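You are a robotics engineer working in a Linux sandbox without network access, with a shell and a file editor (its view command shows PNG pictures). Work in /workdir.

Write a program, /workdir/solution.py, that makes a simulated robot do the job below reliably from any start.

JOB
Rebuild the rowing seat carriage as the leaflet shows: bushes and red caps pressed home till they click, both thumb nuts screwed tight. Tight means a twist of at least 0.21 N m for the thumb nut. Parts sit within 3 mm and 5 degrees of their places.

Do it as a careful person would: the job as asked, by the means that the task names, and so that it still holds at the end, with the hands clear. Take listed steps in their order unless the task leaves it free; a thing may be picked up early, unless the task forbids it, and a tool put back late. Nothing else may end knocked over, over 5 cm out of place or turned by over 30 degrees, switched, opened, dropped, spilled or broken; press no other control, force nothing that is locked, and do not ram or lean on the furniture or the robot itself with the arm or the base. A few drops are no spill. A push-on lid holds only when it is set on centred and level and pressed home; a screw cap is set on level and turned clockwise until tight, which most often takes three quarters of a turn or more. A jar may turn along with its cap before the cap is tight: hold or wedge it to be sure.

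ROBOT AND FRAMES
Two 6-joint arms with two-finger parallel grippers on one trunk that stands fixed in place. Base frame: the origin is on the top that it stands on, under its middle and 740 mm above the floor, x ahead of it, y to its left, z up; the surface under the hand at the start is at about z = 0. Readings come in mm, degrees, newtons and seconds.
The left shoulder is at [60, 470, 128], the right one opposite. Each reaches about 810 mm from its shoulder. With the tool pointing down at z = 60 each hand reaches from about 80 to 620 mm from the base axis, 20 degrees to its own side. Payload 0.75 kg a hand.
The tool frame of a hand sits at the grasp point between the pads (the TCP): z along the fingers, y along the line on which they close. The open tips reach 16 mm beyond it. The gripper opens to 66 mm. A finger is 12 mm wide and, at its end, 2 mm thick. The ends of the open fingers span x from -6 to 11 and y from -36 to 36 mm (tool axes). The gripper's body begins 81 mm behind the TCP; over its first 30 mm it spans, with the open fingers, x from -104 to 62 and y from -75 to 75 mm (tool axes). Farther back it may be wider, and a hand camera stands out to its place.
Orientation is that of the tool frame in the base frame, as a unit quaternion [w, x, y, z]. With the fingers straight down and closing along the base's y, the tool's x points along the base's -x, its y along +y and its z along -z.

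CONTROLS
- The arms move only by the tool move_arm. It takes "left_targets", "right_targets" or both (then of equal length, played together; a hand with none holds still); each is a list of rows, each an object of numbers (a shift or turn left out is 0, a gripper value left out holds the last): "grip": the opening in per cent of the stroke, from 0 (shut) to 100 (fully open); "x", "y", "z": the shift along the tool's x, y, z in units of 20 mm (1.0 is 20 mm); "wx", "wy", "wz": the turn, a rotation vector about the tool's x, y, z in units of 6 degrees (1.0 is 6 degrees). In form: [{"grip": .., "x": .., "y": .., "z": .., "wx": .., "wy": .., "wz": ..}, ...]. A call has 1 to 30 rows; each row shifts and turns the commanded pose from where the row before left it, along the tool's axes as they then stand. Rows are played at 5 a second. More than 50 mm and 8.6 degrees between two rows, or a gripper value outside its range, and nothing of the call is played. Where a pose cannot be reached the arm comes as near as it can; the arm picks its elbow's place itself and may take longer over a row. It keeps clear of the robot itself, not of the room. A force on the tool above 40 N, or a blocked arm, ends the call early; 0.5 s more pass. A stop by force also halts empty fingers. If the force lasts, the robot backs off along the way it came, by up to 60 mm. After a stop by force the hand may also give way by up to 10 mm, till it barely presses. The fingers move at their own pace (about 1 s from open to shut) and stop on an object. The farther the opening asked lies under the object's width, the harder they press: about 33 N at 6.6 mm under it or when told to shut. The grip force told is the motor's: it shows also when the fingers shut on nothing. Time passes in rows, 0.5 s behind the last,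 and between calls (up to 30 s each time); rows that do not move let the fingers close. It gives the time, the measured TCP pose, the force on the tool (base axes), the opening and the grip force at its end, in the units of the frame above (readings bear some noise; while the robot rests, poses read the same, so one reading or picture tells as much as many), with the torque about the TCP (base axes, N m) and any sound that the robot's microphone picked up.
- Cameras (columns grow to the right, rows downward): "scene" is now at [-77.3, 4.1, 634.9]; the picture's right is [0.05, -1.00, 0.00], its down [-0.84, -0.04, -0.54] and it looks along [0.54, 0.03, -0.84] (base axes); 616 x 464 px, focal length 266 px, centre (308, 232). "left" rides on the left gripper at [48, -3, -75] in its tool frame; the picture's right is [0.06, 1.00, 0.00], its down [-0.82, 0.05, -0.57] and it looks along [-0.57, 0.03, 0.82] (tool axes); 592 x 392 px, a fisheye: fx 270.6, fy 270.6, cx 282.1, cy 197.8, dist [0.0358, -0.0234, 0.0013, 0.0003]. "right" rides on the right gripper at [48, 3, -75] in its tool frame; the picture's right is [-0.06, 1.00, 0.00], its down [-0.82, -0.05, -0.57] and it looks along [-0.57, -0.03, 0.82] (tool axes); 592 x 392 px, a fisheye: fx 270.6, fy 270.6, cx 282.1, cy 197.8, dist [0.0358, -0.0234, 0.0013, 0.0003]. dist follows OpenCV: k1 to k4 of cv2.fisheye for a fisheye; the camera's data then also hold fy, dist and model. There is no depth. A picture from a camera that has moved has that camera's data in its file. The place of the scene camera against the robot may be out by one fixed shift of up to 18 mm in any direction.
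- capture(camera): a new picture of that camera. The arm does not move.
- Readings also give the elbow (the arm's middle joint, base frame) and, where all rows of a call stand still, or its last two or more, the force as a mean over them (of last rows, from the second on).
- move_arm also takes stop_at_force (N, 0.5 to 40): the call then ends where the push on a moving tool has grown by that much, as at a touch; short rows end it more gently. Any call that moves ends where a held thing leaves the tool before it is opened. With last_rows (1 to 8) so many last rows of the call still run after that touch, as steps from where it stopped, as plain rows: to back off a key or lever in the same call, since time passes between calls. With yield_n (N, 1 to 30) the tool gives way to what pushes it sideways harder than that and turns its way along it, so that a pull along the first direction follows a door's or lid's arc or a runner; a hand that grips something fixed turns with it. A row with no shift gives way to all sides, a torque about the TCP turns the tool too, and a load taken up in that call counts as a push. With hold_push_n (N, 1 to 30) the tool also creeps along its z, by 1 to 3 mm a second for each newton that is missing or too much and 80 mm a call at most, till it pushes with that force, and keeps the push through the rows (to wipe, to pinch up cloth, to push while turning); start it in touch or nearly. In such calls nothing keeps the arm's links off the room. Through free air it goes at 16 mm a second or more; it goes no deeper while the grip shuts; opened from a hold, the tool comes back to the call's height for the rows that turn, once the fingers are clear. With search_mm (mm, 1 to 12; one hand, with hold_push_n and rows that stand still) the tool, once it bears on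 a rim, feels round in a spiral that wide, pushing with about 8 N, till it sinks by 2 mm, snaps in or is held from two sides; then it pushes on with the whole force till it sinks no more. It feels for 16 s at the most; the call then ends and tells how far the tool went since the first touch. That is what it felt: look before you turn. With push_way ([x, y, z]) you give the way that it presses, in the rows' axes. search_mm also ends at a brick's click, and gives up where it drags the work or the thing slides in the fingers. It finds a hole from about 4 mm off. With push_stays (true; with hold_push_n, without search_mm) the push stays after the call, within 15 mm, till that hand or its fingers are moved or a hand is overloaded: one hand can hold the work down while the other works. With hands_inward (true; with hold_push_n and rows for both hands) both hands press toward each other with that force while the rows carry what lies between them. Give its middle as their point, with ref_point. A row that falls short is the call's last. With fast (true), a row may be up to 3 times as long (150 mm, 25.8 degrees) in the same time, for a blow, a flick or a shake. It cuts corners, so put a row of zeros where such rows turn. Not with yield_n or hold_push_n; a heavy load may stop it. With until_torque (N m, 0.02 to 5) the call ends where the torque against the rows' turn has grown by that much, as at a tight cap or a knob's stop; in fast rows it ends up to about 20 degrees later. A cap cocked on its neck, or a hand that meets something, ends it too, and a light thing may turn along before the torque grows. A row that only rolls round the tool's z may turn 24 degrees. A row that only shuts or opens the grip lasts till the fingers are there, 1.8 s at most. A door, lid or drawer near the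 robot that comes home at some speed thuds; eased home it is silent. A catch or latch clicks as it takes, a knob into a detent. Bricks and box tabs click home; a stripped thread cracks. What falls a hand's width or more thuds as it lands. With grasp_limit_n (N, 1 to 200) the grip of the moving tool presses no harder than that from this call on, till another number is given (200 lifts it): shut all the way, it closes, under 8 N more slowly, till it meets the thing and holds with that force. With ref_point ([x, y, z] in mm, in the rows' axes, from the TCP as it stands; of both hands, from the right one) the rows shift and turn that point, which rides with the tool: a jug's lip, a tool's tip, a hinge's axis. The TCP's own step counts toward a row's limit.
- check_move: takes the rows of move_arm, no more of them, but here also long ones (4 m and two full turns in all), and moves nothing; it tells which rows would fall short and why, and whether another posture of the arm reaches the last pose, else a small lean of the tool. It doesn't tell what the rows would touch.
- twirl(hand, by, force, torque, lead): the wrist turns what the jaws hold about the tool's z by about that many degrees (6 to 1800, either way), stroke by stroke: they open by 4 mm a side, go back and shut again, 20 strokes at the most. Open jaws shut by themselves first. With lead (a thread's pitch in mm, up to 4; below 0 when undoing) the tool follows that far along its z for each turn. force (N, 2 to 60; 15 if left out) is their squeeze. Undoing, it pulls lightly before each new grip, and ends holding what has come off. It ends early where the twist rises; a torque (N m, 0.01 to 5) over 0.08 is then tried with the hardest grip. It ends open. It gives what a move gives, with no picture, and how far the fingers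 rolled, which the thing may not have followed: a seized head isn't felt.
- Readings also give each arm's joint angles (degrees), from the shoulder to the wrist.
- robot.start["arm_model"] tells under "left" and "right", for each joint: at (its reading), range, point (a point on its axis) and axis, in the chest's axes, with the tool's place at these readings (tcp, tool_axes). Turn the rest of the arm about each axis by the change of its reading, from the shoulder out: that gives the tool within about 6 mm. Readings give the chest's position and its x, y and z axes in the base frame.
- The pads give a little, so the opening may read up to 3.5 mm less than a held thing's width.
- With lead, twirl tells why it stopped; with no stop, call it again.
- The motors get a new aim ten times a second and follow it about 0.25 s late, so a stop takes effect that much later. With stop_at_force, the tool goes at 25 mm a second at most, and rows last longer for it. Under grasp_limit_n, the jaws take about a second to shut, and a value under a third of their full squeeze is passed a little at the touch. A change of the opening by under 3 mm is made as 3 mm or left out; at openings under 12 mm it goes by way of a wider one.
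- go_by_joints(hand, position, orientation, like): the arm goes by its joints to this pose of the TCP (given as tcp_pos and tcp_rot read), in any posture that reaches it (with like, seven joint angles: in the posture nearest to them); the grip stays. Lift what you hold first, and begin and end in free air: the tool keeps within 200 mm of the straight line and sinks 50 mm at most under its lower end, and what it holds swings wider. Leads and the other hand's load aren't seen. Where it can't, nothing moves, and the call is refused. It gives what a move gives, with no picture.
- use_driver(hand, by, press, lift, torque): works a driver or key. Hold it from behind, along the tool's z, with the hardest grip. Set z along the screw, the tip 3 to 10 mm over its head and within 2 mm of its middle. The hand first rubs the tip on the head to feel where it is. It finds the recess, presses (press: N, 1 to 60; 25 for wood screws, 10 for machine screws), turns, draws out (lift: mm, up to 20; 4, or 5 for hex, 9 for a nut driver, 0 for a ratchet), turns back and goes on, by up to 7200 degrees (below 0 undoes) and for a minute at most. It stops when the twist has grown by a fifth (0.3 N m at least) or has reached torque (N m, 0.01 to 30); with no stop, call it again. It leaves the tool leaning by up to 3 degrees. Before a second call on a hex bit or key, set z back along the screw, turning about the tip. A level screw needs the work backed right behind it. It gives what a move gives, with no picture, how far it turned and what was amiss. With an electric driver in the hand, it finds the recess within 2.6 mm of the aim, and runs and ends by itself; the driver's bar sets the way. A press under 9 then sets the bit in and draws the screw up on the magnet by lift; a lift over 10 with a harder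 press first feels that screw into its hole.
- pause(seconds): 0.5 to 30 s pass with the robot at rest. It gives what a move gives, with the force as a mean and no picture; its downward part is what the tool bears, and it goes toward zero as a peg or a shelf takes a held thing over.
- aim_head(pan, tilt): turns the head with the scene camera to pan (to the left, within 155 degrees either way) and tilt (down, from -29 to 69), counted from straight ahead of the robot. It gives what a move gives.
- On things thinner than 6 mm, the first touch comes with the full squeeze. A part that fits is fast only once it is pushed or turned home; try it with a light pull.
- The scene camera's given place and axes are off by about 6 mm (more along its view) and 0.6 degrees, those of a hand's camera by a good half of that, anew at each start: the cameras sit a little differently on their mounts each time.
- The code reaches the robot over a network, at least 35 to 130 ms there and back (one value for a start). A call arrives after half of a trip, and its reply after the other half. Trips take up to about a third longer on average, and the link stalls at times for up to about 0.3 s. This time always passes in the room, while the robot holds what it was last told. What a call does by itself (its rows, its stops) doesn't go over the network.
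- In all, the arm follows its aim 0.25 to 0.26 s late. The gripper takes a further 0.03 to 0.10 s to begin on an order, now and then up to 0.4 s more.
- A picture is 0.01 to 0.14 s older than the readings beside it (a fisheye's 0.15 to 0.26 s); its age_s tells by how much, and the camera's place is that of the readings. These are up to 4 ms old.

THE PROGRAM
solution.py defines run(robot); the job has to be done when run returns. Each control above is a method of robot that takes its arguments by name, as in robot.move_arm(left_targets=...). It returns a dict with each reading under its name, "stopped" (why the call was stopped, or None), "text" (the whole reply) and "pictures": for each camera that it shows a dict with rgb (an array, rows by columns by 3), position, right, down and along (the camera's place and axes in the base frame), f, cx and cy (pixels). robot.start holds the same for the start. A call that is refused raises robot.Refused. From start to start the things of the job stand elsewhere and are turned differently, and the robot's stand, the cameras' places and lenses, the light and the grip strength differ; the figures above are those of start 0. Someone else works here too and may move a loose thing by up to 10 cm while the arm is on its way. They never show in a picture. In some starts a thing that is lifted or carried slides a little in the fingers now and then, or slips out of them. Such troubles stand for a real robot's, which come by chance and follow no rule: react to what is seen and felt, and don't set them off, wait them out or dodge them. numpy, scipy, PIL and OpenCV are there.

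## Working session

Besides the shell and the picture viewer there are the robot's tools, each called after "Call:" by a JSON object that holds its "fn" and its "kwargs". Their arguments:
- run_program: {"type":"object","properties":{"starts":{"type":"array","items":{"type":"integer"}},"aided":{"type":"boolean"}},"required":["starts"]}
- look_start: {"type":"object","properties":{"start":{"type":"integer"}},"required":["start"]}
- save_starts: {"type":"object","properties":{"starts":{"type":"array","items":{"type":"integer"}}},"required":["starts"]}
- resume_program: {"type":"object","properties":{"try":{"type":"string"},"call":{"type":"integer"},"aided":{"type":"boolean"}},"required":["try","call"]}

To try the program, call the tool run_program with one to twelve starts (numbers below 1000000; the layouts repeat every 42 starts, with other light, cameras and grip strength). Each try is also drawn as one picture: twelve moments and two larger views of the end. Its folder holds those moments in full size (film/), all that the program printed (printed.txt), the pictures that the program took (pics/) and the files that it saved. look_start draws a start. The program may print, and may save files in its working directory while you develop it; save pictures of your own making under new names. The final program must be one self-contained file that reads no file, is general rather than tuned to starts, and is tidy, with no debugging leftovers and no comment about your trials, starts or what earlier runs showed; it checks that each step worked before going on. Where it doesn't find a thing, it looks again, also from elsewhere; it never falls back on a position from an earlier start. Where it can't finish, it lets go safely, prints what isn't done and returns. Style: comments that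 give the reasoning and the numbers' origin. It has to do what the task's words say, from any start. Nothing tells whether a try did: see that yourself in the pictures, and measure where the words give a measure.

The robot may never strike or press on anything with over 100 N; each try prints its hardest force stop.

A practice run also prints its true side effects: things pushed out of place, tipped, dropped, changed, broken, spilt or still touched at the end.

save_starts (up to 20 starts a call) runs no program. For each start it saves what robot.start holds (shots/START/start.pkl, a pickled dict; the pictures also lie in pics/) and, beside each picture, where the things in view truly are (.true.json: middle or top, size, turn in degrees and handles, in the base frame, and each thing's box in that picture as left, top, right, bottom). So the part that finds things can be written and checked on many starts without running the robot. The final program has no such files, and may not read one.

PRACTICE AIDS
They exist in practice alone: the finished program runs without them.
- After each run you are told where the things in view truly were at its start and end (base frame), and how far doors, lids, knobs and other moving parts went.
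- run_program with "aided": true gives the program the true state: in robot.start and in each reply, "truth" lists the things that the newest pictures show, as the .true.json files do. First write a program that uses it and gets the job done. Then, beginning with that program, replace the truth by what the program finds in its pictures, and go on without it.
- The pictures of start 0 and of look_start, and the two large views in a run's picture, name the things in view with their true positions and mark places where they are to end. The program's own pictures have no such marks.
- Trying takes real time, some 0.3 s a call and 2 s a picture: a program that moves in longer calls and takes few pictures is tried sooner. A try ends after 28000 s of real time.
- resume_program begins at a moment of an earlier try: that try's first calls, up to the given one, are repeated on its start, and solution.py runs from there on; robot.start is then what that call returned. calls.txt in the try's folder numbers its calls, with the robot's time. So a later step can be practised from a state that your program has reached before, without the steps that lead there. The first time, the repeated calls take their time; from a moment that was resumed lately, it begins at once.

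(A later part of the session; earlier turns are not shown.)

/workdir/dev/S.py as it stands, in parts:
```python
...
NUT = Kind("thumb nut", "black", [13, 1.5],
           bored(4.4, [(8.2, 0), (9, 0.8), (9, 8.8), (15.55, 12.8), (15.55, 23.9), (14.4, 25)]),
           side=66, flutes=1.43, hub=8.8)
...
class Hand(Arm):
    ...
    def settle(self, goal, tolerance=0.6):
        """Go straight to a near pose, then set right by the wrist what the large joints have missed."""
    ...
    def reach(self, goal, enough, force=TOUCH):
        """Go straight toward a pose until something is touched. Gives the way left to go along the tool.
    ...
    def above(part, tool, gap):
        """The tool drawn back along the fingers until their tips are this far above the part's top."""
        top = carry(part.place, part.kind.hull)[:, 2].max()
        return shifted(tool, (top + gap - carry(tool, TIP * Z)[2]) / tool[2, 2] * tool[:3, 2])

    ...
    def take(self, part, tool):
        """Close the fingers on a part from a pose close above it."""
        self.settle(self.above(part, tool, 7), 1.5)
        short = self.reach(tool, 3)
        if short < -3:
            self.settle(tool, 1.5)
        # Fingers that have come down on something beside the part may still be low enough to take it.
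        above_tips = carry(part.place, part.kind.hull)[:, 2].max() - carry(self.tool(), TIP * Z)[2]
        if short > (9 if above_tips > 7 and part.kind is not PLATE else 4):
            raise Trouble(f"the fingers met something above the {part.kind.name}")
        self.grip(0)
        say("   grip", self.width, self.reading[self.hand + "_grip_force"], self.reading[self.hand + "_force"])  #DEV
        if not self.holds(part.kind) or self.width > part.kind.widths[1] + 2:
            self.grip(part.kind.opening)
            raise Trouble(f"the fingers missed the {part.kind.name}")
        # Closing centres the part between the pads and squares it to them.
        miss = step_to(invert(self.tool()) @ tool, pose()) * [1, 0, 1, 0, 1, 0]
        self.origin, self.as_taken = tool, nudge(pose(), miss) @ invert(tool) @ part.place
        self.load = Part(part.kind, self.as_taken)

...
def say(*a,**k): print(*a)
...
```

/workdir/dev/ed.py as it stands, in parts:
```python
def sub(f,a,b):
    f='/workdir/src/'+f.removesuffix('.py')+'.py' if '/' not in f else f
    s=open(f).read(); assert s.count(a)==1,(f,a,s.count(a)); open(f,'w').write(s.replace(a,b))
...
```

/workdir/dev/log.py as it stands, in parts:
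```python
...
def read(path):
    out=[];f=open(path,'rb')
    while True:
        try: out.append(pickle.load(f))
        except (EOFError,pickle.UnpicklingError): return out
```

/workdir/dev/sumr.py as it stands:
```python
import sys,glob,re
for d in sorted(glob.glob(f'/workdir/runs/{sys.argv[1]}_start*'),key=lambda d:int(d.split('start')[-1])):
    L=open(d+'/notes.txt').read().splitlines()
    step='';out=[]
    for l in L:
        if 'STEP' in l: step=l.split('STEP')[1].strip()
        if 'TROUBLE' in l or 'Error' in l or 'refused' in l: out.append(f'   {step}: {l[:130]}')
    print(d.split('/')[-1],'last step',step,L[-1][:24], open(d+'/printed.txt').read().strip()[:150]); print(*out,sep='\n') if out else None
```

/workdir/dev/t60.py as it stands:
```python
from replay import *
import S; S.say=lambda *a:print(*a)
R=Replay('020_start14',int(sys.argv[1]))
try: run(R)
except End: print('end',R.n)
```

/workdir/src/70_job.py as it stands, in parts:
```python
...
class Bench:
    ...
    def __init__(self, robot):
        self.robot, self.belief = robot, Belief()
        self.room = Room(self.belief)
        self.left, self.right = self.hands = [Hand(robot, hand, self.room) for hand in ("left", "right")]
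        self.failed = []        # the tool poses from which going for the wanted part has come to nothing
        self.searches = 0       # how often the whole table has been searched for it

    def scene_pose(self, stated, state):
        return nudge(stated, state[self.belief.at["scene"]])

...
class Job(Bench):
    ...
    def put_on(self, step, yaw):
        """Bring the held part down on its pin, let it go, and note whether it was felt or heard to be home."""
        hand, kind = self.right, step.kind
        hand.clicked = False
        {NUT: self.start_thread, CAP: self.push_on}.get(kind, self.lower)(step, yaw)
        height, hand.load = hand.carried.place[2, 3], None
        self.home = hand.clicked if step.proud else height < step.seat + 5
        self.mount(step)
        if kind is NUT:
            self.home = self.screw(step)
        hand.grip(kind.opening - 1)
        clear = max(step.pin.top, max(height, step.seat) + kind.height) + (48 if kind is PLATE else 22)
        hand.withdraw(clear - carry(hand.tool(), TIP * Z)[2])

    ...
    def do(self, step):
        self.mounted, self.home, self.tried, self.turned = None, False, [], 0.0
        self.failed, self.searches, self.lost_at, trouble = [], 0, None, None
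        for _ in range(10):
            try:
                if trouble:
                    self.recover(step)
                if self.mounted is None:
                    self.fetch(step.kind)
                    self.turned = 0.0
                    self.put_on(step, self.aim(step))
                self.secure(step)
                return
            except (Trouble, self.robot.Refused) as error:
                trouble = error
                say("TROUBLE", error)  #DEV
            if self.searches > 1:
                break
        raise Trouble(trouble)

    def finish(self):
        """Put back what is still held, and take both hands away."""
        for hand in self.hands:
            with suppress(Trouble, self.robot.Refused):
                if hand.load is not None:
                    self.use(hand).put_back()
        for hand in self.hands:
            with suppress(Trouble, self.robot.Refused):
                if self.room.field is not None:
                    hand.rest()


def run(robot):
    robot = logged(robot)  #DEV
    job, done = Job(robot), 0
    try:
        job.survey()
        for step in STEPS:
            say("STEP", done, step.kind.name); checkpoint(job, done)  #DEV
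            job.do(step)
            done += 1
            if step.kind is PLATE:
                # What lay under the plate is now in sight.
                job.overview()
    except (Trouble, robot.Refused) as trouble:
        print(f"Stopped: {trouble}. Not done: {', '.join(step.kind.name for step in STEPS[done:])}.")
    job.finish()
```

```bash
cd /workdir/dev; python3 - <<'E'
from ed import sub
sub('60_hand','''        self.settle(self.above(part, tool, 7), 1.5)
        short = self.reach(tool, 3)''','''        self.settle(self.above(part, tool, 7), 1.5)
        self.clicked = False
        short = self.reach(tool, 3)''')
sub('70_job','''        hand, kind = self.right, step.kind
        hand.clicked = False
        {NUT''','''        hand, kind = self.right, step.kind
        {NUT''')
sub('70_job','''        self.searches = 0       # how often the whole table has been searched for it
''','''        self.searches = 0       # how often the whole table has been searched for it
        # The last two come from a picture in which a fit degenerates; another look is the cure for them, too.
        self.mishaps = Trouble, robot.Refused, ValueError, cv2.error
''')
sub('70_job','''            except (Trouble, self.robot.Refused) as error:
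                trouble = error
                say("TROUBLE", error)  #DEV''','''            except self.mishaps as error:
                trouble = error
                say("TROUBLE", error, "" if isinstance(error, Trouble) else __import__("traceback").format_exc())  #DEV''')
import re
p='/workdir/src/70_job.py'; s=open(p).read()
s=s.replace('suppress(Trouble, self.robot.Refused)','suppress(*self.mishaps)').replace('except (Trouble, robot.Refused) as trouble:','except job.mishaps as trouble:')
open(p,'w').write(s)
E
cd ..; python3 build.py; cd dev; python3 t60.py 60 | tail -5; cd ..; python3 build.py dev
```

```text
candidate spacer ring 3.0145613589248876 left [112.75 299.25   4.  ] [0. 0. 1.] 0.96711034 -72.79234030115656 0
   sees spacer ring [112.75 296.75   4.  ] 0 0.97;
candidate spacer ring -4.989155721459751 left [112.75 296.75   4.  ] [0. 0. 1.] 0.96903276 -73.02641231378938 0
   near 0.7941176470588235 [-1.08 -0.25 -1.03  0.    0.01 -0.  ]
end 60
```

Call:
{"fn": "run_program", "kwargs": {"starts": [42,45,47,49,41,38,50,51,52,53,54,55], "aided": true}}

```text
start 42: the program ran to its end; ended at 919 s after 575 calls; force stops 0; side effects: none; picture: runs/026_start42/film.png
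truly, at the start (base frame, mm): side plate middle [385.0, -385.0, 26.0], turned -174.0 degrees; spacer ring middle [251.0, 77.0, 4.0], turned 8.0 degrees; seat roller middle [418.0, 88.0, 25.0], turned 82.0 degrees; guide roller middle [205.0, 165.0, 11.0], turned 173.0 degrees; spacer sleeve middle [91.0, 181.0, 20.0], turned -4.0 degrees; spacer ring middle [318.0, 59.0, 4.0], turned -110.0 degrees; seat roller middle [512.0, 197.0, 25.0], turned -59.0 degrees; guide roller middle [454.0, 9.0, 11.0], turned 9.0 degrees; spacer sleeve middle [212.0, 361.0, 20.0], turned 169.0 degrees; bronze bush middle [452.0, -138.0, 8.0], turned -17.0 degrees; thumb nut middle [285.0, -249.0, 13.0], turned -8.0 degrees; push cap middle [196.0, -63.0, 8.0], turned 121.0 degrees; bronze bush middle [441.0, 278.0, 8.0], turned -39.0 degrees; thumb nut middle [366.0, -227.0, 13.0], turned -76.0 degrees; push cap middle [169.0, -313.0, 8.0], turned -83.0 degrees; carriage frame middle [317.0, -80.0, 55.0], turned -90.0 degrees
truly, at the end (base frame, mm): side plate middle [317.0, -79.0, 102.0], turned -90.0 degrees; guide roller middle [280.0, -44.0, 39.0], turned 117.0 degrees; spacer sleeve middle [280.0, -44.0, 70.0], turned -90.0 degrees; spacer ring middle [330.0, -150.0, 32.0], turned 40.0 degrees; seat roller middle [330.0, -150.0, 61.0], turned -60.0 degrees; guide roller middle [280.0, -116.0, 39.0], turned 63.0 degrees; spacer sleeve middle [280.0, -115.0, 70.0], turned 113.0 degrees; thumb nut middle [330.0, -10.0, 107.0], turned -135.0 degrees; push cap middle [280.0, -116.0, 103.0], turned 109.0 degrees; bronze bush middle [330.0, -150.0, 82.0], turned -59.0 degrees; thumb nut middle [330.0, -150.0, 107.0], turned -16.0 degrees; push cap middle [280.0, -44.0, 103.0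], turned -174.0 degrees; yellow plate middle [405.0, 472.0, 59.0], turned 93.0 degrees; green plate middle [405.0, 564.0, 65.0], turned -97.0 degrees; blue plate middle [405.0, 380.0, 53.0], turned 91.0 degrees; star nut middle [405.0, 426.0, 38.0], turned 0.0 degrees

start 45: the program ran to its end; ended at 1535 s after 892 calls; force stops 0; side effects: none; picture: runs/026_start45/film.png
truly, at the start (base frame, mm): side plate middle [430.0, -360.0, 25.0], turned 103.0 degrees; spacer ring middle [332.0, 90.0, 4.0], turned 57.0 degrees; seat roller middle [393.0, 114.0, 25.0], turned -64.0 degrees; guide roller middle [191.0, 200.0, 11.0], turned -174.0 degrees; spacer sleeve middle [335.0, 186.0, 20.0], turned 0.0 degrees; spacer ring middle [153.0, -43.0, 4.0], turned 11.0 degrees; seat roller middle [273.0, 318.0, 25.0], turned 44.0 degrees; guide roller middle [248.0, 249.0, 11.0], turned -97.0 degrees; spacer sleeve middle [382.0, 207.0, 20.0], turned -113.0 degrees; bronze bush middle [486.0, -87.0, 8.0], turned 4.0 degrees; thumb nut middle [221.0, -464.0, 13.0], turned 75.0 degrees; push cap middle [296.0, -442.0, 8.0], turned -35.0 degrees; bronze bush middle [442.0, -37.0, 8.0], turned 76.0 degrees; thumb nut middle [175.0, -215.0, 13.0], turned -71.0 degrees; push cap middle [428.0, -158.0, 8.0], turned -80.0 degrees; carriage frame middle [317.0, -80.0, 55.0], turned -90.0 degrees
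truly, at the end (base frame, mm): side plate middle [317.0, -79.0, 102.0], turned -90.0 degrees; guide roller middle [280.0, -116.0, 39.0], turned 70.0 degrees; seat roller middle [331.0, -150.0, 61.0], turned 36.0 degrees; guide roller middle [280.0, -44.0, 39.0], turned -168.0 degrees; thumb nut middle [330.0, -10.0, 107.0], turned -2.0 degrees; push cap middle [280.0, -44.0, 103.0], turned -72.0 degrees; thumb nut middle [330.0, -150.0, 107.0], turned 11.0 degrees; push cap middle [428.0, -158.0, 8.0], turned -80.0 degrees; yellow plate middle [405.0, 472.0, 59.0], turned 93.0 degrees; green plate middle [405.0, 564.0, 65.0], turned -98.0 degrees; blue plate middle [405.0, 380.0, 53.0], turned 90.0 degrees; star nut middle [405.0, 426.0, 38.0], turned 0.0 degrees; rubber washer middle [405.0, 518.0, 36.0], turned 90.0 degrees; dumbbell bar middle [255.0, 730.0, 92.0], turned -90.0 degrees; white plate middle [405.0, 610.0, 48.0], turned -90.0 degrees
Stopped: the fingers met something above the push cap. Not done: push cap.

start 47: the program ran to its end; ended at 978 s after 609 calls; force stops 1, the hardest at 44 N; side effects: none; picture: runs/026_start47/film.png
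truly, at the start (base frame, mm): side plate middle [365.0, -420.0, 22.0], turned -67.0 degrees; spacer ring middle [134.0, 281.0, 4.0], turned 164.0 degrees; seat roller middle [403.0, 265.0, 25.0], turned -153.0 degrees; guide roller middle [406.0, 191.0, 11.0], turned -45.0 degrees; spacer sleeve middle [472.0, -81.0, 20.0], turned -13.0 degrees; spacer ring middle [137.0, 24.0, 4.0], turned -143.0 degrees; seat roller middle [405.0, 102.0, 25.0], turned -41.0 degrees; guide roller middle [64.0, 219.0, 11.0], turned 139.0 degrees; spacer sleeve middle [424.0, 32.0, 20.0], turned -175.0 degrees; bronze bush middle [257.0, 347.0, 8.0], turned 84.0 degrees; thumb nut middle [470.0, 11.0, 13.0], turned -34.0 degrees; push cap middle [559.0, -343.0, 8.0], turned -96.0 degrees; bronze bush middle [495.0, 317.0, 8.0], turned 1.0 degrees; thumb nut middle [473.0, -128.0, 13.0], turned 50.0 degrees; push cap middle [120.0, -296.0, 8.0], turned -5.0 degrees; carriage frame middle [317.0, -80.0, 55.0], turned -90.0 degrees
truly, at the end (base frame, mm): side plate middle [316.0, -80.0, 102.0], turned -90.0 degrees; seat roller middle [330.0, -10.0, 61.0], turned 58.0 degrees; guide roller middle [280.0, -116.0, 39.0], turned 173.0 degrees; spacer sleeve middle [280.0, -44.0, 70.0], turned -104.0 degrees; seat roller middle [330.0, -150.0, 61.0], turned -54.0 degrees; guide roller middle [280.0, -44.0, 39.0], turned 78.0 degrees; spacer sleeve middle [280.0, -116.0, 70.0], turned 113.0 degrees; bronze bush middle [330.0, -150.0, 82.0], turned 66.0 degrees; thumb nut middle [330.0, -150.0, 107.0], turned 14.0 degrees; push cap middle [280.0, -116.0, 103.0], turned -67.0 degrees; thumb nut middle [330.0, -10.0, 107.0], turned 71.0 degrees; push cap middle [280.0, -44.0, 103.0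], turned -111.0 degrees; yellow plate middle [405.0, 472.0, 59.0], turned 93.0 degrees; green plate middle [405.0, 564.0, 65.0], turned -98.0 degrees; blue plate middle [405.0, 380.0, 53.0], turned 90.0 degrees; star nut middle [405.0, 426.0, 38.0], turned 0.0 degrees

start 49: the program ran to its end; ended at 1038 s after 644 calls; force stops 0; side effects: none; picture: runs/026_start49/film.png
truly, at the start (base frame, mm): side plate middle [289.0, -448.0, 19.0], turned -57.0 degrees; spacer ring middle [376.0, 254.0, 4.0], turned -118.0 degrees; seat roller middle [221.0, 356.0, 25.0], turned -64.0 degrees; guide roller middle [98.0, 198.0, 11.0], turned -73.0 degrees; spacer sleeve middle [189.0, 252.0, 20.0], turned -159.0 degrees; spacer ring middle [195.0, -35.0, 4.0], turned 0.0 degrees; seat roller middle [448.0, -6.0, 25.0], turned -12.0 degrees; guide roller middle [618.0, 270.0, 11.0], turned -99.0 degrees; spacer sleeve middle [383.0, 99.0, 20.0], turned 140.0 degrees; bronze bush middle [398.0, 183.0, 8.0], turned 61.0 degrees; thumb nut middle [213.0, -138.0, 13.0], turned -22.0 degrees; push cap middle [241.0, -491.0, 8.0], turned -105.0 degrees; bronze bush middle [263.0, 204.0, 8.0], turned 30.0 degrees; thumb nut middle [119.0, -39.0, 13.0], turned 124.0 degrees; push cap middle [176.0, -302.0, 8.0], turned -108.0 degrees; carriage frame middle [317.0, -80.0, 55.0], turned -90.0 degrees
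truly, at the end (base frame, mm): side plate middle [317.0, -80.0, 102.0], turned -90.0 degrees; seat roller middle [330.0, -9.0, 61.0], turned -177.0 degrees; guide roller middle [281.0, -44.0, 39.0], turned -108.0 degrees; seat roller middle [330.0, -150.0, 61.0], turned 44.0 degrees; guide roller middle [280.0, -116.0, 39.0], turned 132.0 degrees; spacer sleeve middle [280.0, -116.0, 70.0], turned 101.0 degrees; bronze bush middle [330.0, -9.0, 82.0], turned -118.0 degrees; thumb nut middle [330.0, -150.0, 107.0], turned 104.0 degrees; push cap middle [280.0, -116.0, 103.0], turned -41.0 degrees; bronze bush middle [330.0, -150.0, 82.0], turned 26.0 degrees; thumb nut middle [330.0, -10.0, 107.0], turned -44.0 degrees; push cap middle [280.0, -44.0, 103.0], turned 162.0 degrees; yellow plate middle [405.0, 472.0, 59.0], turned 93.0 degrees; green plate middle [405.0, 564.0, 65.0], turned -98.0 degrees; blue plate middle [405.0, 380.0, 53.0], turned 90.0 degrees; star nut middle [405.0, 426.0, 38.0], turned 0.0 degrees

start 41: the program ran to its end; ended at 1069 s after 603 calls; force stops 0; side effects: none; picture: runs/026_start41/film.png
truly, at the start (base frame, mm): side plate middle [448.0, -446.0, 20.0], turned -47.0 degrees; spacer ring middle [150.0, 5.0, 4.0], turned -43.0 degrees; seat roller middle [178.0, -100.0, 25.0], turned -26.0 degrees; guide roller middle [270.0, 97.0, 11.0], turned 163.0 degrees; spacer sleeve middle [451.0, -73.0, 20.0], turned -3.0 degrees; spacer ring middle [404.0, 134.0, 4.0], turned 25.0 degrees; seat roller middle [112.0, 177.0, 25.0], turned 45.0 degrees; guide roller middle [174.0, 84.0, 11.0], turned -84.0 degrees; spacer sleeve middle [396.0, 190.0, 20.0], turned -104.0 degrees; bronze bush middle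 [222.0, 334.0, 8.0], turned 79.0 degrees; thumb nut middle [259.0, -276.0, 13.0], turned 107.0 degrees; push cap middle [74.0, -112.0, 8.0], turned 166.0 degrees; bronze bush middle [419.0, 60.0, 8.0], turned 156.0 degrees; thumb nut middle [178.0, -333.0, 13.0], turned -56.0 degrees; push cap middle [383.0, -320.0, 8.0], turned 120.0 degrees; carriage frame middle [317.0, -80.0, 55.0], turned -90.0 degrees
truly, at the end (base frame, mm): side plate middle [317.0, -79.0, 102.0], turned -90.0 degrees; seat roller middle [330.0, -150.0, 61.0], turned 48.0 degrees; guide roller middle [280.0, -115.0, 39.0], turned 74.0 degrees; spacer sleeve middle [280.0, -44.0, 70.0], turned -94.0 degrees; spacer ring middle [330.0, -150.0, 32.0], turned 27.0 degrees; guide roller middle [280.0, -44.0, 39.0], turned -155.0 degrees; spacer sleeve middle [280.0, -115.0, 70.0], turned -151.0 degrees; bronze bush middle [330.0, -150.0, 82.0], turned 79.0 degrees; thumb nut middle [330.0, -10.0, 107.0], turned -45.0 degrees; push cap middle [280.0, -44.0, 103.0], turned 47.0 degrees; thumb nut middle [330.0, -150.0, 107.0], turned 105.0 degrees; push cap middle [280.0, -116.0, 103.0], turned 117.0 degrees; yellow plate middle [405.0, 472.0, 59.0], turned 93.0 degrees; green plate middle [405.0, 564.0, 65.0], turned -98.0 degrees; blue plate middle [405.0, 380.0, 53.0], turned 90.0 degrees; star nut middle [405.0, 426.0, 38.0], turned 0.0 degrees

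start 38: the program ran to its end; ended at 969 s after 592 calls; force stops 2, the hardest at 43 N; side effects: none; picture: runs/026_start38/film.png
truly, at the start (base frame, mm): side plate middle [430.0, -411.0, 22.0], turned -93.0 degrees; spacer ring middle [158.0, 138.0, 4.0], turned 79.0 degrees; seat roller middle [-8.0, 211.0, 25.0], turned 85.0 degrees; guide roller middle [365.0, 168.0, 11.0], turned -52.0 degrees; spacer sleeve middle [170.0, 180.0, 20.0], turned -109.0 degrees; spacer ring middle [443.0, 207.0, 4.0], turned -15.0 degrees; seat roller middle [239.0, 162.0, 25.0], turned -134.0 degrees; guide roller middle [314.0, 296.0, 11.0], turned 65.0 degrees; spacer sleeve middle [415.0, -230.0, 20.0], turned 23.0 degrees; bronze bush middle [586.0, 173.0, 8.0], turned 47.0 degrees; thumb nut middle [205.0, -265.0, 13.0], turned -59.0 degrees; push cap middle [134.0, -173.0, 8.0], turned -27.0 degrees; bronze bush middle [433.0, -48.0, 8.0], turned -140.0 degrees; thumb nut middle [211.0, -422.0, 13.0], turned -175.0 degrees; push cap middle [66.0, -214.0, 8.0], turned 83.0 degrees; carriage frame middle [267.0, -80.0, 55.0], turned -90.0 degrees
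truly, at the end (base frame, mm): side plate middle [267.0, -80.0, 102.0], turned -90.0 degrees; seat roller middle [280.0, -10.0, 61.0], turned -5.0 degrees; guide roller middle [230.0, -44.0, 39.0], turned -172.0 degrees; spacer sleeve middle [230.0, -115.0, 70.0], turned -155.0 degrees; seat roller middle [280.0, -150.0, 61.0], turned -146.0 degrees; guide roller middle [230.0, -116.0, 39.0], turned 28.0 degrees; thumb nut middle [280.0, -10.0, 107.0], turned -178.0 degrees; push cap middle [230.0, -116.0, 103.0], turned -43.0 degrees; bronze bush middle [280.0, -10.0, 82.0], turned 61.0 degrees; thumb nut middle [280.0, -150.0, 107.0], turned -30.0 degrees; push cap middle [230.0, -44.0, 103.0], turned -35.0 degrees; yellow plate middle [355.0, 472.0, 59.0], turned 93.0 degrees; green plate middle [355.0, 564.0, 65.0], turned -97.0 degrees; blue plate middle [355.0, 380.0, 53.0], turned 91.0 degrees; star nut middle [355.0, 426.0, 38.0], turned 0.0 degrees; rubber washer middle [355.0, 518.0, 36.0], turned 90.0 degrees

start 50: the program ran to its end; ended at 955 s after 544 calls; force stops 0; side effects: none; picture: runs/026_start50/film.png
truly, at the start (base frame, mm): side plate middle [491.0, -429.0, 20.0], turned 23.0 degrees; spacer ring middle [352.0, 226.0, 4.0], turned 110.0 degrees; seat roller middle [474.0, -97.0, 25.0], turned 7.0 degrees; guide roller middle [393.0, 158.0, 11.0], turned -64.0 degrees; spacer sleeve middle [322.0, 39.0, 20.0], turned -17.0 degrees; spacer ring middle [466.0, 70.0, 4.0], turned 65.0 degrees; seat roller middle [103.0, 107.0, 25.0], turned 121.0 degrees; guide roller middle [421.0, 262.0, 11.0], turned 144.0 degrees; spacer sleeve middle [426.0, -42.0, 20.0], turned 111.0 degrees; bronze bush middle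 [329.0, 88.0, 8.0], turned -101.0 degrees; thumb nut middle [457.0, -165.0, 13.0], turned 147.0 degrees; push cap middle [199.0, -234.0, 8.0], turned -157.0 degrees; bronze bush middle [620.0, 216.0, 8.0], turned 19.0 degrees; thumb nut middle [336.0, -267.0, 13.0], turned 168.0 degrees; push cap middle [366.0, -422.0, 8.0], turned -16.0 degrees; carriage frame middle [317.0, -80.0, 55.0], turned -90.0 degrees
truly, at the end (base frame, mm): side plate middle [317.0, -79.0, 102.0], turned -90.0 degrees; seat roller middle [331.0, -150.0, 61.0], turned -20.0 degrees; guide roller middle [280.0, -44.0, 39.0], turned -139.0 degrees; spacer sleeve middle [280.0, -115.0, 70.0], turned -62.0 degrees; spacer ring middle [331.0, -150.0, 32.0], turned 34.0 degrees; seat roller middle [330.0, -10.0, 61.0], turned 87.0 degrees; guide roller middle [280.0, -115.0, 39.0], turned -6.0 degrees; thumb nut middle [330.0, -149.0, 107.0], turned -74.0 degrees; push cap middle [280.0, -43.0, 103.0], turned 102.0 degrees; thumb nut middle [330.0, -9.0, 107.0], turned 47.0 degrees; push cap middle [280.0, -115.0, 103.0], turned 46.0 degrees; yellow plate middle [405.0, 472.0, 59.0], turned 93.0 degrees; green plate middle [405.0, 564.0, 65.0], turned -97.0 degrees; blue plate middle [405.0, 380.0, 53.0], turned 91.0 degrees; star nut middle [405.0, 426.0, 38.0], turned 0.0 degrees; rubber washer middle [405.0, 518.0, 36.0], turned 90.0 degrees

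start 51: the program ran to its end; ended at 906 s after 551 calls; force stops 1, the hardest at 41 N; side effects: none; picture: runs/026_start51/film.png
truly, at the start (base frame, mm): side plate middle [299.0, -437.0, 19.0], turned -3.0 degrees; spacer ring middle [280.0, 150.0, 4.0], turned 51.0 degrees; seat roller middle [327.0, -260.0, 25.0], turned -164.0 degrees; guide roller middle [104.0, 8.0, 11.0], turned -4.0 degrees; spacer sleeve middle [331.0, 115.0, 20.0], turned 33.0 degrees; spacer ring middle [292.0, 53.0, 4.0], turned 96.0 degrees; seat roller middle [470.0, -1.0, 25.0], turned -45.0 degrees; guide roller middle [377.0, 181.0, 11.0], turned -15.0 degrees; spacer sleeve middle [438.0, -188.0, 20.0], turned -93.0 degrees; bronze bush middle [514.0, 269.0, 8.0], turned -90.0 degrees; thumb nut middle [636.0, -318.0, 13.0], turned -27.0 degrees; push cap middle [82.0, -162.0, 8.0], turned 133.0 degrees; bronze bush middle [453.0, 243.0, 8.0], turned 40.0 degrees; thumb nut middle [126.0, -145.0, 13.0], turned -2.0 degrees; push cap middle [488.0, -208.0, 8.0], turned 35.0 degrees; carriage frame middle [317.0, -80.0, 55.0], turned -90.0 degrees
truly, at the end (base frame, mm): side plate middle [317.0, -80.0, 102.0], turned -90.0 degrees; spacer ring middle [330.0, -150.0, 32.0], turned 63.0 degrees; seat roller middle [330.0, -10.0, 61.0], turned 122.0 degrees; guide roller middle [280.0, -44.0, 39.0], turned -34.0 degrees; spacer sleeve middle [280.0, -116.0, 70.0], turned -3.0 degrees; seat roller middle [330.0, -150.0, 61.0], turned -6.0 degrees; guide roller middle [280.0, -116.0, 39.0], turned -152.0 degrees; spacer sleeve middle [280.0, -44.0, 70.0], turned -166.0 degrees; thumb nut middle [330.0, -150.0, 107.0], turned -164.0 degrees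; push cap middle [280.0, -116.0, 103.0], turned 104.0 degrees; bronze bush middle [330.0, -150.0, 82.0], turned -7.0 degrees; thumb nut middle [330.0, -10.0, 107.0], turned 179.0 degrees; push cap middle [280.0, -44.0, 103.0], turned -43.0 degrees; yellow plate middle [405.0, 472.0, 59.0], turned 93.0 degrees; green plate middle [405.0, 564.0, 65.0], turned -97.0 degrees; blue plate middle [405.0, 380.0, 53.0], turned 91.0 degrees

start 52: the program ran to its end; ended at 978 s after 571 calls; force stops 1, the hardest at 43 N; side effects: none; picture: runs/026_start52/film.png
truly, at the start (base frame, mm): side plate middle [400.0, -451.0, 24.0], turned 105.0 degrees; spacer ring middle [139.0, -96.0, 4.0], turned 152.0 degrees; seat roller middle [169.0, -292.0, 25.0], turned 152.0 degrees; guide roller middle [474.0, 220.0, 11.0], turned 10.0 degrees; spacer sleeve middle [162.0, 282.0, 20.0], turned 94.0 degrees; spacer ring middle [386.0, 136.0, 4.0], turned 171.0 degrees; seat roller middle [443.0, -19.0, 25.0], turned 166.0 degrees; guide roller middle [133.0, 15.0, 11.0], turned 97.0 degrees; spacer sleeve middle [302.0, 247.0, 20.0], turned 50.0 degrees; bronze bush middle [188.0, -57.0, 8.0], turned 89.0 degrees; thumb nut middle [102.0, -343.0, 13.0], turned -148.0 degrees; push cap middle [252.0, -330.0, 8.0], turned -56.0 degrees; bronze bush middle [620.0, 162.0, 8.0], turned 11.0 degrees; thumb nut middle [447.0, -166.0, 13.0], turned 178.0 degrees; push cap middle [171.0, -356.0, 8.0], turned 4.0 degrees; carriage frame middle [317.0, -130.0, 55.0], turned -90.0 degrees
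truly, at the end (base frame, mm): side plate middle [317.0, -130.0, 102.0], turned -90.0 degrees; seat roller middle [330.0, -60.0, 61.0], turned 2.0 degrees; guide roller middle [280.0, -165.0, 39.0], turned -95.0 degrees; seat roller middle [329.0, -199.0, 61.0], turned -139.0 degrees; guide roller middle [280.0, -93.0, 39.0], turned 37.0 degrees; spacer sleeve middle [280.0, -165.0, 70.0], turned 19.0 degrees; bronze bush middle [330.0, -60.0, 82.0], turned -74.0 degrees; thumb nut middle [330.0, -60.0, 107.0], turned 72.0 degrees; push cap middle [280.0, -94.0, 103.0], turned -131.0 degrees; thumb nut middle [330.0, -200.0, 107.0], turned 165.0 degrees; push cap middle [280.0, -166.0, 103.0], turned 8.0 degrees; dumbbell bar middle [255.0, 680.0, 92.0], turned -90.0 degrees; green plate middle [405.0, 514.0, 65.0], turned -98.0 degrees; yellow plate middle [405.0, 422.0, 59.0], turned 93.0 degrees; rubber washer middle [405.0, 468.0, 36.0], turned 90.0 degrees; white plate middle [405.0, 560.0, 48.0], turned -90.0 degrees

start 53: the program ran to its end; ended at 1523 s after 895 calls; force stops 1, the hardest at 44 N; side effects: none; picture: runs/026_start53/film.png
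truly, at the start (base frame, mm): side plate middle [326.0, -433.0, 20.0], turned -173.0 degrees; spacer ring middle [123.0, 263.0, 4.0], turned -92.0 degrees; seat roller middle [217.0, 153.0, 25.0], turned 60.0 degrees; guide roller middle [208.0, 222.0, 11.0], turned 36.0 degrees; spacer sleeve middle [308.0, 211.0, 20.0], turned 94.0 degrees; spacer ring middle [117.0, 23.0, 4.0], turned -110.0 degrees; seat roller middle [447.0, 255.0, 25.0], turned 22.0 degrees; guide roller middle [359.0, 69.0, 11.0], turned 142.0 degrees; spacer sleeve middle [46.0, 128.0, 20.0], turned -15.0 degrees; bronze bush middle [263.0, 332.0, 8.0], turned -82.0 degrees; thumb nut middle [228.0, -279.0, 13.0], turned -107.0 degrees; push cap middle [85.0, -338.0, 8.0], turned 176.0 degrees; bronze bush middle [437.0, 141.0, 8.0], turned -33.0 degrees; thumb nut middle [422.0, -88.0, 13.0], turned 101.0 degrees; push cap middle [380.0, -169.0, 8.0], turned -116.0 degrees; blue plate middle [355.0, 380.0, 53.0], turned 90.0 degrees
truly, at the end (base frame, mm): side plate middle [267.0, -79.0, 102.0], turned -90.0 degrees; guide roller middle [230.0, -44.0, 39.0], turned -55.0 degrees; seat roller middle [280.0, -149.0, 61.0], turned -24.0 degrees; guide roller middle [230.0, -116.0, 39.0], turned 152.0 degrees; thumb nut middle [280.0, -10.0, 107.0], turned 8.0 degrees; push cap middle [230.0, -44.0, 103.0], turned 54.0 degrees; thumb nut middle [280.0, -150.0, 107.0], turned -167.0 degrees; push cap middle [380.0, -169.0, 8.0], turned -116.0 degrees; yellow plate middle [355.0, 472.0, 59.0], turned 93.0 degrees; green plate middle [355.0, 564.0, 65.0], turned -98.0 degrees; blue plate middle [355.0, 380.0, 53.0], turned 90.0 degrees; star nut middle [355.0, 426.0, 38.0], turned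 0.0 degrees; rubber washer middle [355.0, 518.0, 36.0], turned 90.0 degrees; white plate middle [355.0, 610.0, 48.0], turned -90.0 degrees; dumbbell bar middle [205.0, 730.0, 92.0], turned -90.0 degrees
Stopped: the fingers met something above the push cap. Not done: push cap.

start 54: the program ran to its end; ended at 988 s after 601 calls; force stops 0; side effects: none; picture: runs/026_start54/film.png
truly, at the start (base frame, mm): side plate middle [516.0, -388.0, 25.0], turned -173.0 degrees; spacer ring middle [314.0, 314.0, 4.0], turned 87.0 degrees; seat roller middle [539.0, 313.0, 25.0], turned -95.0 degrees; guide roller middle [184.0, -76.0, 11.0], turned -50.0 degrees; spacer sleeve middle [183.0, 277.0, 20.0], turned 85.0 degrees; spacer ring middle [455.0, 175.0, 4.0], turned 94.0 degrees; seat roller middle [453.0, 92.0, 25.0], turned 147.0 degrees; guide roller middle [223.0, 360.0, 11.0], turned 171.0 degrees; spacer sleeve middle [443.0, -155.0, 20.0], turned 178.0 degrees; bronze bush middle [314.0, 102.0, 8.0], turned -160.0 degrees; thumb nut middle [373.0, -239.0, 13.0], turned -116.0 degrees; push cap middle [83.0, -317.0, 8.0], turned -173.0 degrees; bronze bush middle [291.0, 226.0, 8.0], turned 17.0 degrees; thumb nut middle [298.0, -260.0, 13.0], turned 169.0 degrees; push cap middle [259.0, -326.0, 8.0], turned -158.0 degrees; carriage frame middle [317.0, -80.0, 55.0], turned -90.0 degrees
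truly, at the end (base frame, mm): side plate middle [317.0, -80.0, 102.0], turned -90.0 degrees; spacer ring middle [331.0, -150.0, 32.0], turned 104.0 degrees; seat roller middle [330.0, -149.0, 61.0], turned -106.0 degrees; guide roller middle [281.0, -43.0, 39.0], turned -108.0 degrees; spacer sleeve middle [280.0, -115.0, 70.0], turned 55.0 degrees; guide roller middle [280.0, -115.0, 39.0], turned 55.0 degrees; spacer sleeve middle [280.0, -43.0, 70.0], turned 134.0 degrees; thumb nut middle [330.0, -149.0, 107.0], turned -69.0 degrees; push cap middle [280.0, -115.0, 103.0], turned 158.0 degrees; bronze bush middle [330.0, -149.0, 82.0], turned 14.0 degrees; thumb nut middle [330.0, -9.0, 107.0], turned 30.0 degrees; push cap middle [280.0, -43.0, 103.0], turned 127.0 degrees; yellow plate middle [405.0, 472.0, 59.0], turned 93.0 degrees; green plate middle [405.0, 564.0, 65.0], turned -97.0 degrees; blue plate middle [405.0, 380.0, 53.0], turned 91.0 degrees; star nut middle [405.0, 426.0, 38.0], turned 0.0 degrees

start 55: the program ran to its end; ended at 917 s after 551 calls; force stops 0; side effects: none; picture: runs/026_start55/film.png
truly, at the start (base frame, mm): side plate middle [377.0, -300.0, 24.0], turned -16.0 degrees; spacer ring middle [373.0, 80.0, 4.0], turned -90.0 degrees; seat roller middle [391.0, 207.0, 25.0], turned 169.0 degrees; guide roller middle [183.0, 84.0, 11.0], turned -28.0 degrees; spacer sleeve middle [291.0, 273.0, 20.0], turned 18.0 degrees; spacer ring middle [467.0, -74.0, 4.0], turned 81.0 degrees; seat roller middle [86.0, 166.0, 25.0], turned -147.0 degrees; guide roller middle [196.0, -9.0, 11.0], turned 124.0 degrees; spacer sleeve middle [369.0, 129.0, 20.0], turned 168.0 degrees; bronze bush middle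 [478.0, 220.0, 8.0], turned 4.0 degrees; thumb nut middle [188.0, -204.0, 13.0], turned -82.0 degrees; push cap middle [306.0, -350.0, 8.0], turned 126.0 degrees; bronze bush middle [195.0, -127.0, 8.0], turned -16.0 degrees; thumb nut middle [173.0, -347.0, 13.0], turned -171.0 degrees; push cap middle [139.0, -240.0, 8.0], turned -168.0 degrees; carriage frame middle [317.0, -80.0, 55.0], turned -90.0 degrees
truly, at the end (base frame, mm): side plate middle [317.0, -80.0, 102.0], turned -90.0 degrees; seat roller middle [330.0, -150.0, 61.0], turned 133.0 degrees; guide roller middle [280.0, -115.0, 39.0], turned -120.0 degrees; seat roller middle [330.0, -10.0, 61.0], turned 23.0 degrees; guide roller middle [280.0, -44.0, 39.0], turned 62.0 degrees; spacer sleeve middle [280.0, -116.0, 70.0], turned 96.0 degrees; thumb nut middle [330.0, -150.0, 107.0], turned 59.0 degrees; push cap middle [280.0, -116.0, 103.0], turned 157.0 degrees; bronze bush middle [330.0, -10.0, 82.0], turned -172.0 degrees; thumb nut middle [330.0, -10.0, 107.0], turned 46.0 degrees; push cap middle [280.0, -44.0, 103.0], turned 86.0 degrees; yellow plate middle [405.0, 472.0, 59.0], turned 93.0 degrees; green plate middle [405.0, 564.0, 65.0], turned -97.0 degrees; blue plate middle [405.0, 380.0, 53.0], turned 91.0 degrees; star nut middle [405.0, 426.0, 38.0], turned 0.0 degrees; rubber washer middle [405.0, 518.0, 36.0], turned 90.0 degrees
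```

```bash
cd /workdir; python3 dev/sumr.py 026 | cut -c1-200; for d in runs/026_start*; do echo == $d; grep -h "set on\| thread [0-9]\|on axle" $d/notes.txt | cut -c1-150; done
```

```text
026_start38 last step 14 push cap [590 p121 t965]    check 
026_start41 last step 14 push cap [602 p131 t1065]    chec 
   2 seat roller: [84 p24 t157] TROUBLE stopped in row 12 (right hand): the held thing left the tool; the commanded pose is now the measured one 
   12 thumb nut: [500 p114 t890] TROUBLE the thumb nut has not taken its thread 
026_start42 last step 14 push cap [574 p116 t915]    check 
026_start45 last step 14 push cap [891 p262 t1531] TROUBLE Stopped: the fingers met something above the push cap. Not done: push cap.
   14 push cap: [552 p121 t915] TROUBLE the fingers met something above the push cap 
   14 push cap: [582 p133 t966] TROUBLE the fingers met something above the push cap 
   14 push cap: [612 p146 t1018] TROUBLE the fingers met something above the push cap 
   14 push cap: [642 p159 t1068] TROUBLE the fingers met something above the push cap 
   14 push cap: [696 p180 t1174] TROUBLE the fingers met something above the push cap 
   14 push cap: [779 p214 t1337] TROUBLE no push cap is found within reach 
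   14 push cap: [796 p222 t1366] TROUBLE the fingers met something above the push cap 
   14 push cap: [827 p235 t1419] TROUBLE the fingers met something above the push cap 
   14 push cap: [857 p248 t1471] TROUBLE the fingers met something above the push cap 
   14 push cap: [891 p262 t1531] TROUBLE the fingers met something above the push cap 
026_start47 last step 14 push cap [608 p128 t974]    check 
026_start49 last step 14 push cap [643 p134 t1034]    chec 
026_start50 last step 14 push cap [543 p117 t951]    check 
026_start51 last step 14 push cap [550 p119 t902]    check 
026_start52 last step 14 push cap [569 p125 t973]    check 
026_start53 last step 14 push cap [894 p241 t1518] TROUBLE Stopped: the fingers met something above the push cap. Not done: push cap.
   14 push cap: [612 p124 t1023] TROUBLE the fingers met something above the push cap 
   14 push cap: [638 p134 t1064] TROUBLE the fingers met something above the push cap 
   14 push cap: [663 p144 t1103] TROUBLE the fingers met something above the push cap 
   14 push cap: [687 p154 t1142] TROUBLE the fingers met something above the push cap 
   14 push cap: [713 p165 t1188] TROUBLE the fingers met something above the push cap 
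   14 push cap: [797 p200 t1352] TROUBLE no push cap is found within reach 
   14 push cap: [819 p210 t1391] TROUBLE the fingers met something above the push cap 
   14 push cap: [844 p220 t1430] TROUBLE the fingers met something above the push cap 
   14 push cap: [868 p230 t1471] TROUBLE the fingers met something above the push cap 
   14 push cap: [894 p241 t1518] TROUBLE the fingers met something above the push cap 
026_start54 last step 14 push cap [599 p128 t984]    check 
026_start55 last step 14 push cap [550 p115 t913]    check 
   12 thumb nut: [446 p99 t752] TROUBLE the thumb nut has not taken its thread 
== runs/026_start38
[437 p103 t736]    set on 100.31 [-2.1, -5.7, 6.2] None [ 12.4  71.1 100.3]
[438 p103 t737]    thread 100.31 4.57 stopped in row 3 (right hand): the torque grew by the amount asked; the commanded pose is now the measured one [
[439 p104 t737]    on axle 0.86 [-1.4 -0.4 99. ]
[503 p109 t833]    set on 100.56 [-1.8, -2.9, 9.3] None [ 12.6 -69.5 100.6]
[504 p109 t839]    thread 100.56 183.54 None [ 11.9 -71.7  99.6]
[505 p110 t839]    on axle 0.92 [ 0.  -0.8 98. ]
== runs/026_start41
[436 p107 t774]    set on 101.67 [-2.4, -5.5, 7.1] None [ 13.7  69.4 101.7]
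[437 p107 t781]    thread 101.67 199.61 None [ 15.4  70.1 100.8]
[438 p108 t781]    on axle 0.88 [ 1.6 -0.6 97.8]
[497 p113 t879]    set on 100.69 [-0.9, -2.0, 6.4] None [ 14.6 -70.4 100.7]
[498 p113 t886]    thread 100.69 189.84 None [ 15.7 -71.6 100.8]
[499 p114 t886]    on axle 0.71 [  3.4   2.7 100.7]
[514 p119 t911]    set on 101.19 [-0.3, -0.7, 5.1] None [ 13.6 -69.8 101.2]
[515 p119 t918]    thread 101.19 199.76 None [ 13.3 -72.9  99.3]
[516 p120 t918]    on axle 0.85 [-0.6 -0.6 99. ]
== runs/026_start42
[430 p99 t689]    set on 100.66 [-2.0, -3.2, 5.9] None [ 11.5  70.1 100.7]
[431 p99 t696]    thread 100.66 199.71 None [ 13.3  70.9 100. ]
[432 p100 t696]    on axle 0.74 [ 0.9 -0.8 98.3]
[495 p104 t792]    set on 99.93 [-3.5, -3.5, 7.5] None [ 14.  -69.1  99.9]
[496 p104 t798]    thread 99.93 199.07 None [ 13.2 -70.3  99.1]
[497 p105 t798]    on axle 0.82 [  0.7  -0.4 100.8]
== runs/026_start45
[398 p98 t662]    set on 101.86 [-1.8, -1.4, 5.1] None [ 12.9  72.1 101.9]
[399 p98 t668]    thread 101.86 199.69 None [ 14.2  70.1 100.5]
[400 p99 t668]    on axle 0.78 [ 1.8 -0.8 99.8]
[460 p104 t763]    set on 100.90 [-3.9, -3.8, 9.4] None [ 13.  -70.2 100.9]
[461 p104 t769]    thread 100.90 190.49 None [ 12.3 -72.  100.5]
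[462 p105 t769]    on axle 0.92 [-0.5 -1.2 98.5]
== runs/026_start47
[415 p102 t678]    set on 101.72 [-0.9, -2.3, 6.7] None [ 15.1  71.7 101.7]
[416 p102 t684]    thread 101.72 200.47 None [ 14.5  71.6 102.1]
[417 p103 t684]    on axle 0.55 [  2.2   2.  102.1]
[501 p112 t813]    set on 100.45 [-2.6, -3.0, 7.5] None [ 14.6 -69.9 100.5]
[502 p112 t819]    thread 100.45 191.99 None [ 14.3 -71.5  99.3]
[503 p113 t819]    on axle 0.93 [-0.2 -0.  98.5]
== runs/026_start49
[455 p112 t751]    set on 102.07 [-3.3, -5.3, 7.8] None [ 14.2  71.  102.1]
[456 p112 t758]    thread 102.07 199.65 None [ 15.8  71.2 101.3]
[457 p113 t758]    on axle 0.72 [  1.9  -0.3 101.5]
[540 p122 t886]    set on 101.64 [-1.9, -1.2, 6.6] None [ 14.3 -69.1 101.6]
[541 p122 t892]    thread 101.64 120.28 stopped in row 19 (right hand): the torque grew by the amount asked; the commanded pose is now the measured on
[542 p123 t892]    on axle 1.00 [-0.4  0.1 99.6]
== runs/026_start50
[381 p95 t662]    set on 101.02 [-1.3, -2.3, 5.9] None [ 13.2  69.5 101. ]
[382 p95 t668]    thread 101.02 199.80 None [15.4 70.4 99.3]
[383 p96 t668]    on axle 0.67 [  1.    0.1 100.2]
[457 p105 t807]    set on 99.24 [-3.4, -3.6, 5.9] None [ 12.9 -70.1  99.2]
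[458 p105 t816]    thread 99.24 187.32 None [ 12.8 -72.   98.7]
[459 p106 t816]    on axle 0.92 [ 0.2 -1.  98.1]
== runs/026_start51
[376 p96 t620]    set on 101.90 [-1.7, -2.8, 8.4] None [ 13.1  70.6 101.9]
[377 p96 t627]    thread 101.90 199.42 None [ 14.8  71.1 101.1]
[378 p97 t627]    on axle 0.58 [  1.9   1.4 100.9]
[461 p107 t760]    set on 101.77 [-1.2, -2.5, 7.1] None [ 13.8 -69.3 101.8]
[462 p107 t766]    thread 101.77 182.86 None [ 13.8 -71.2 101.2]
[463 p108 t766]    on axle 0.84 [-0.2 -0.4 98.8]
== runs/026_start52
[397 p99 t675]    set on 99.82 [-3.7, -3.3, 4.1] None [13.7 69.5 99.8]
[398 p99 t681]    thread 99.82 199.97 None [16.  69.3 99.2]
[399 p100 t681]    on axle 0.75 [ 0.9 -0.2 98.5]
[472 p113 t818]    set on 100.17 [-1.9, -2.0, 8.4] None [ 13.9 -70.9 100.2]
[473 p113 t824]    thread 100.17 199.97 None [ 14.3 -73.2  99.2]
[474 p114 t824]    on axle 0.95 [-0.6 -0.3 98.5]
== runs/026_start53
[456 p109 t775]    set on 101.58 [-1.4, -3.8, 2.4] None [ 13.4  70.  101.6]
[457 p109 t781]    thread 101.58 199.27 None [ 16.   68.4 100.5]
[458 p110 t781]    on axle 0.66 [  2.5  -1.1 100.9]
[527 p115 t892]    set on 100.87 [-2.5, -4.6, 8.7] None [ 12.9 -70.7 100.9]
[528 p115 t898]    thread 100.87 185.19 None [ 12.4 -73.1  99.5]
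[529 p116 t898]    on axle 0.83 [ 0.3 -0.7 98.8]
== runs/026_start54
[440 p109 t733]    set on 101.85 [-2.0, -4.9, 10.8] None [ 13.5  68.3 101.8]
[441 p109 t740]    thread 101.85 200.06 None [ 15.5  68.7 101. ]
[442 p110 t740]    on axle 0.69 [ 0.5  0.4 99. ]
[494 p115 t828]    set on 101.64 [-2.2, -2.6, 10.0] None [ 13.2 -69.9 101.6]
[495 p115 t831]    thread 101.64 43.56 stopped in row 7 (right hand): the torque grew by the amount asked; the commanded pose is now the measured one 
[496 p116 t831]    on axle 0.77 [ 0.8  0.5 98.7]
== runs/026_start55
[371 p92 t629]    set on 101.22 [-4.1, -7.3, 11.0] None [ 12.2  70.7 101.2]
[372 p92 t638]    thread 101.22 200.26 None [ 13.9  71.3 100. ]
[373 p93 t638]    on axle 0.77 [ 0.6  0.3 98.7]
[443 p98 t749]    set on 100.75 [-2.5, -1.6, 7.3] None [ 13.7 -68.9 100.8]
[444 p98 t751]    thread 100.75 33.20 stopped in row 7 (right hand): the torque grew by the amount asked; the commanded pose is now the measured one [
[445 p99 t751]    on axle 0.79 [-0.   3.8 99.2]
[462 p104 t776]    set on 100.19 [-1.4, -1.6, 6.0] None [ 13.9 -69.1 100.2]
[463 p104 t782]    thread 100.19 199.77 None [ 14.3 -71.2  99.3]
[464 p105 t782]    on axle 0.81 [ 0.6 -0.7 98.4]
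```

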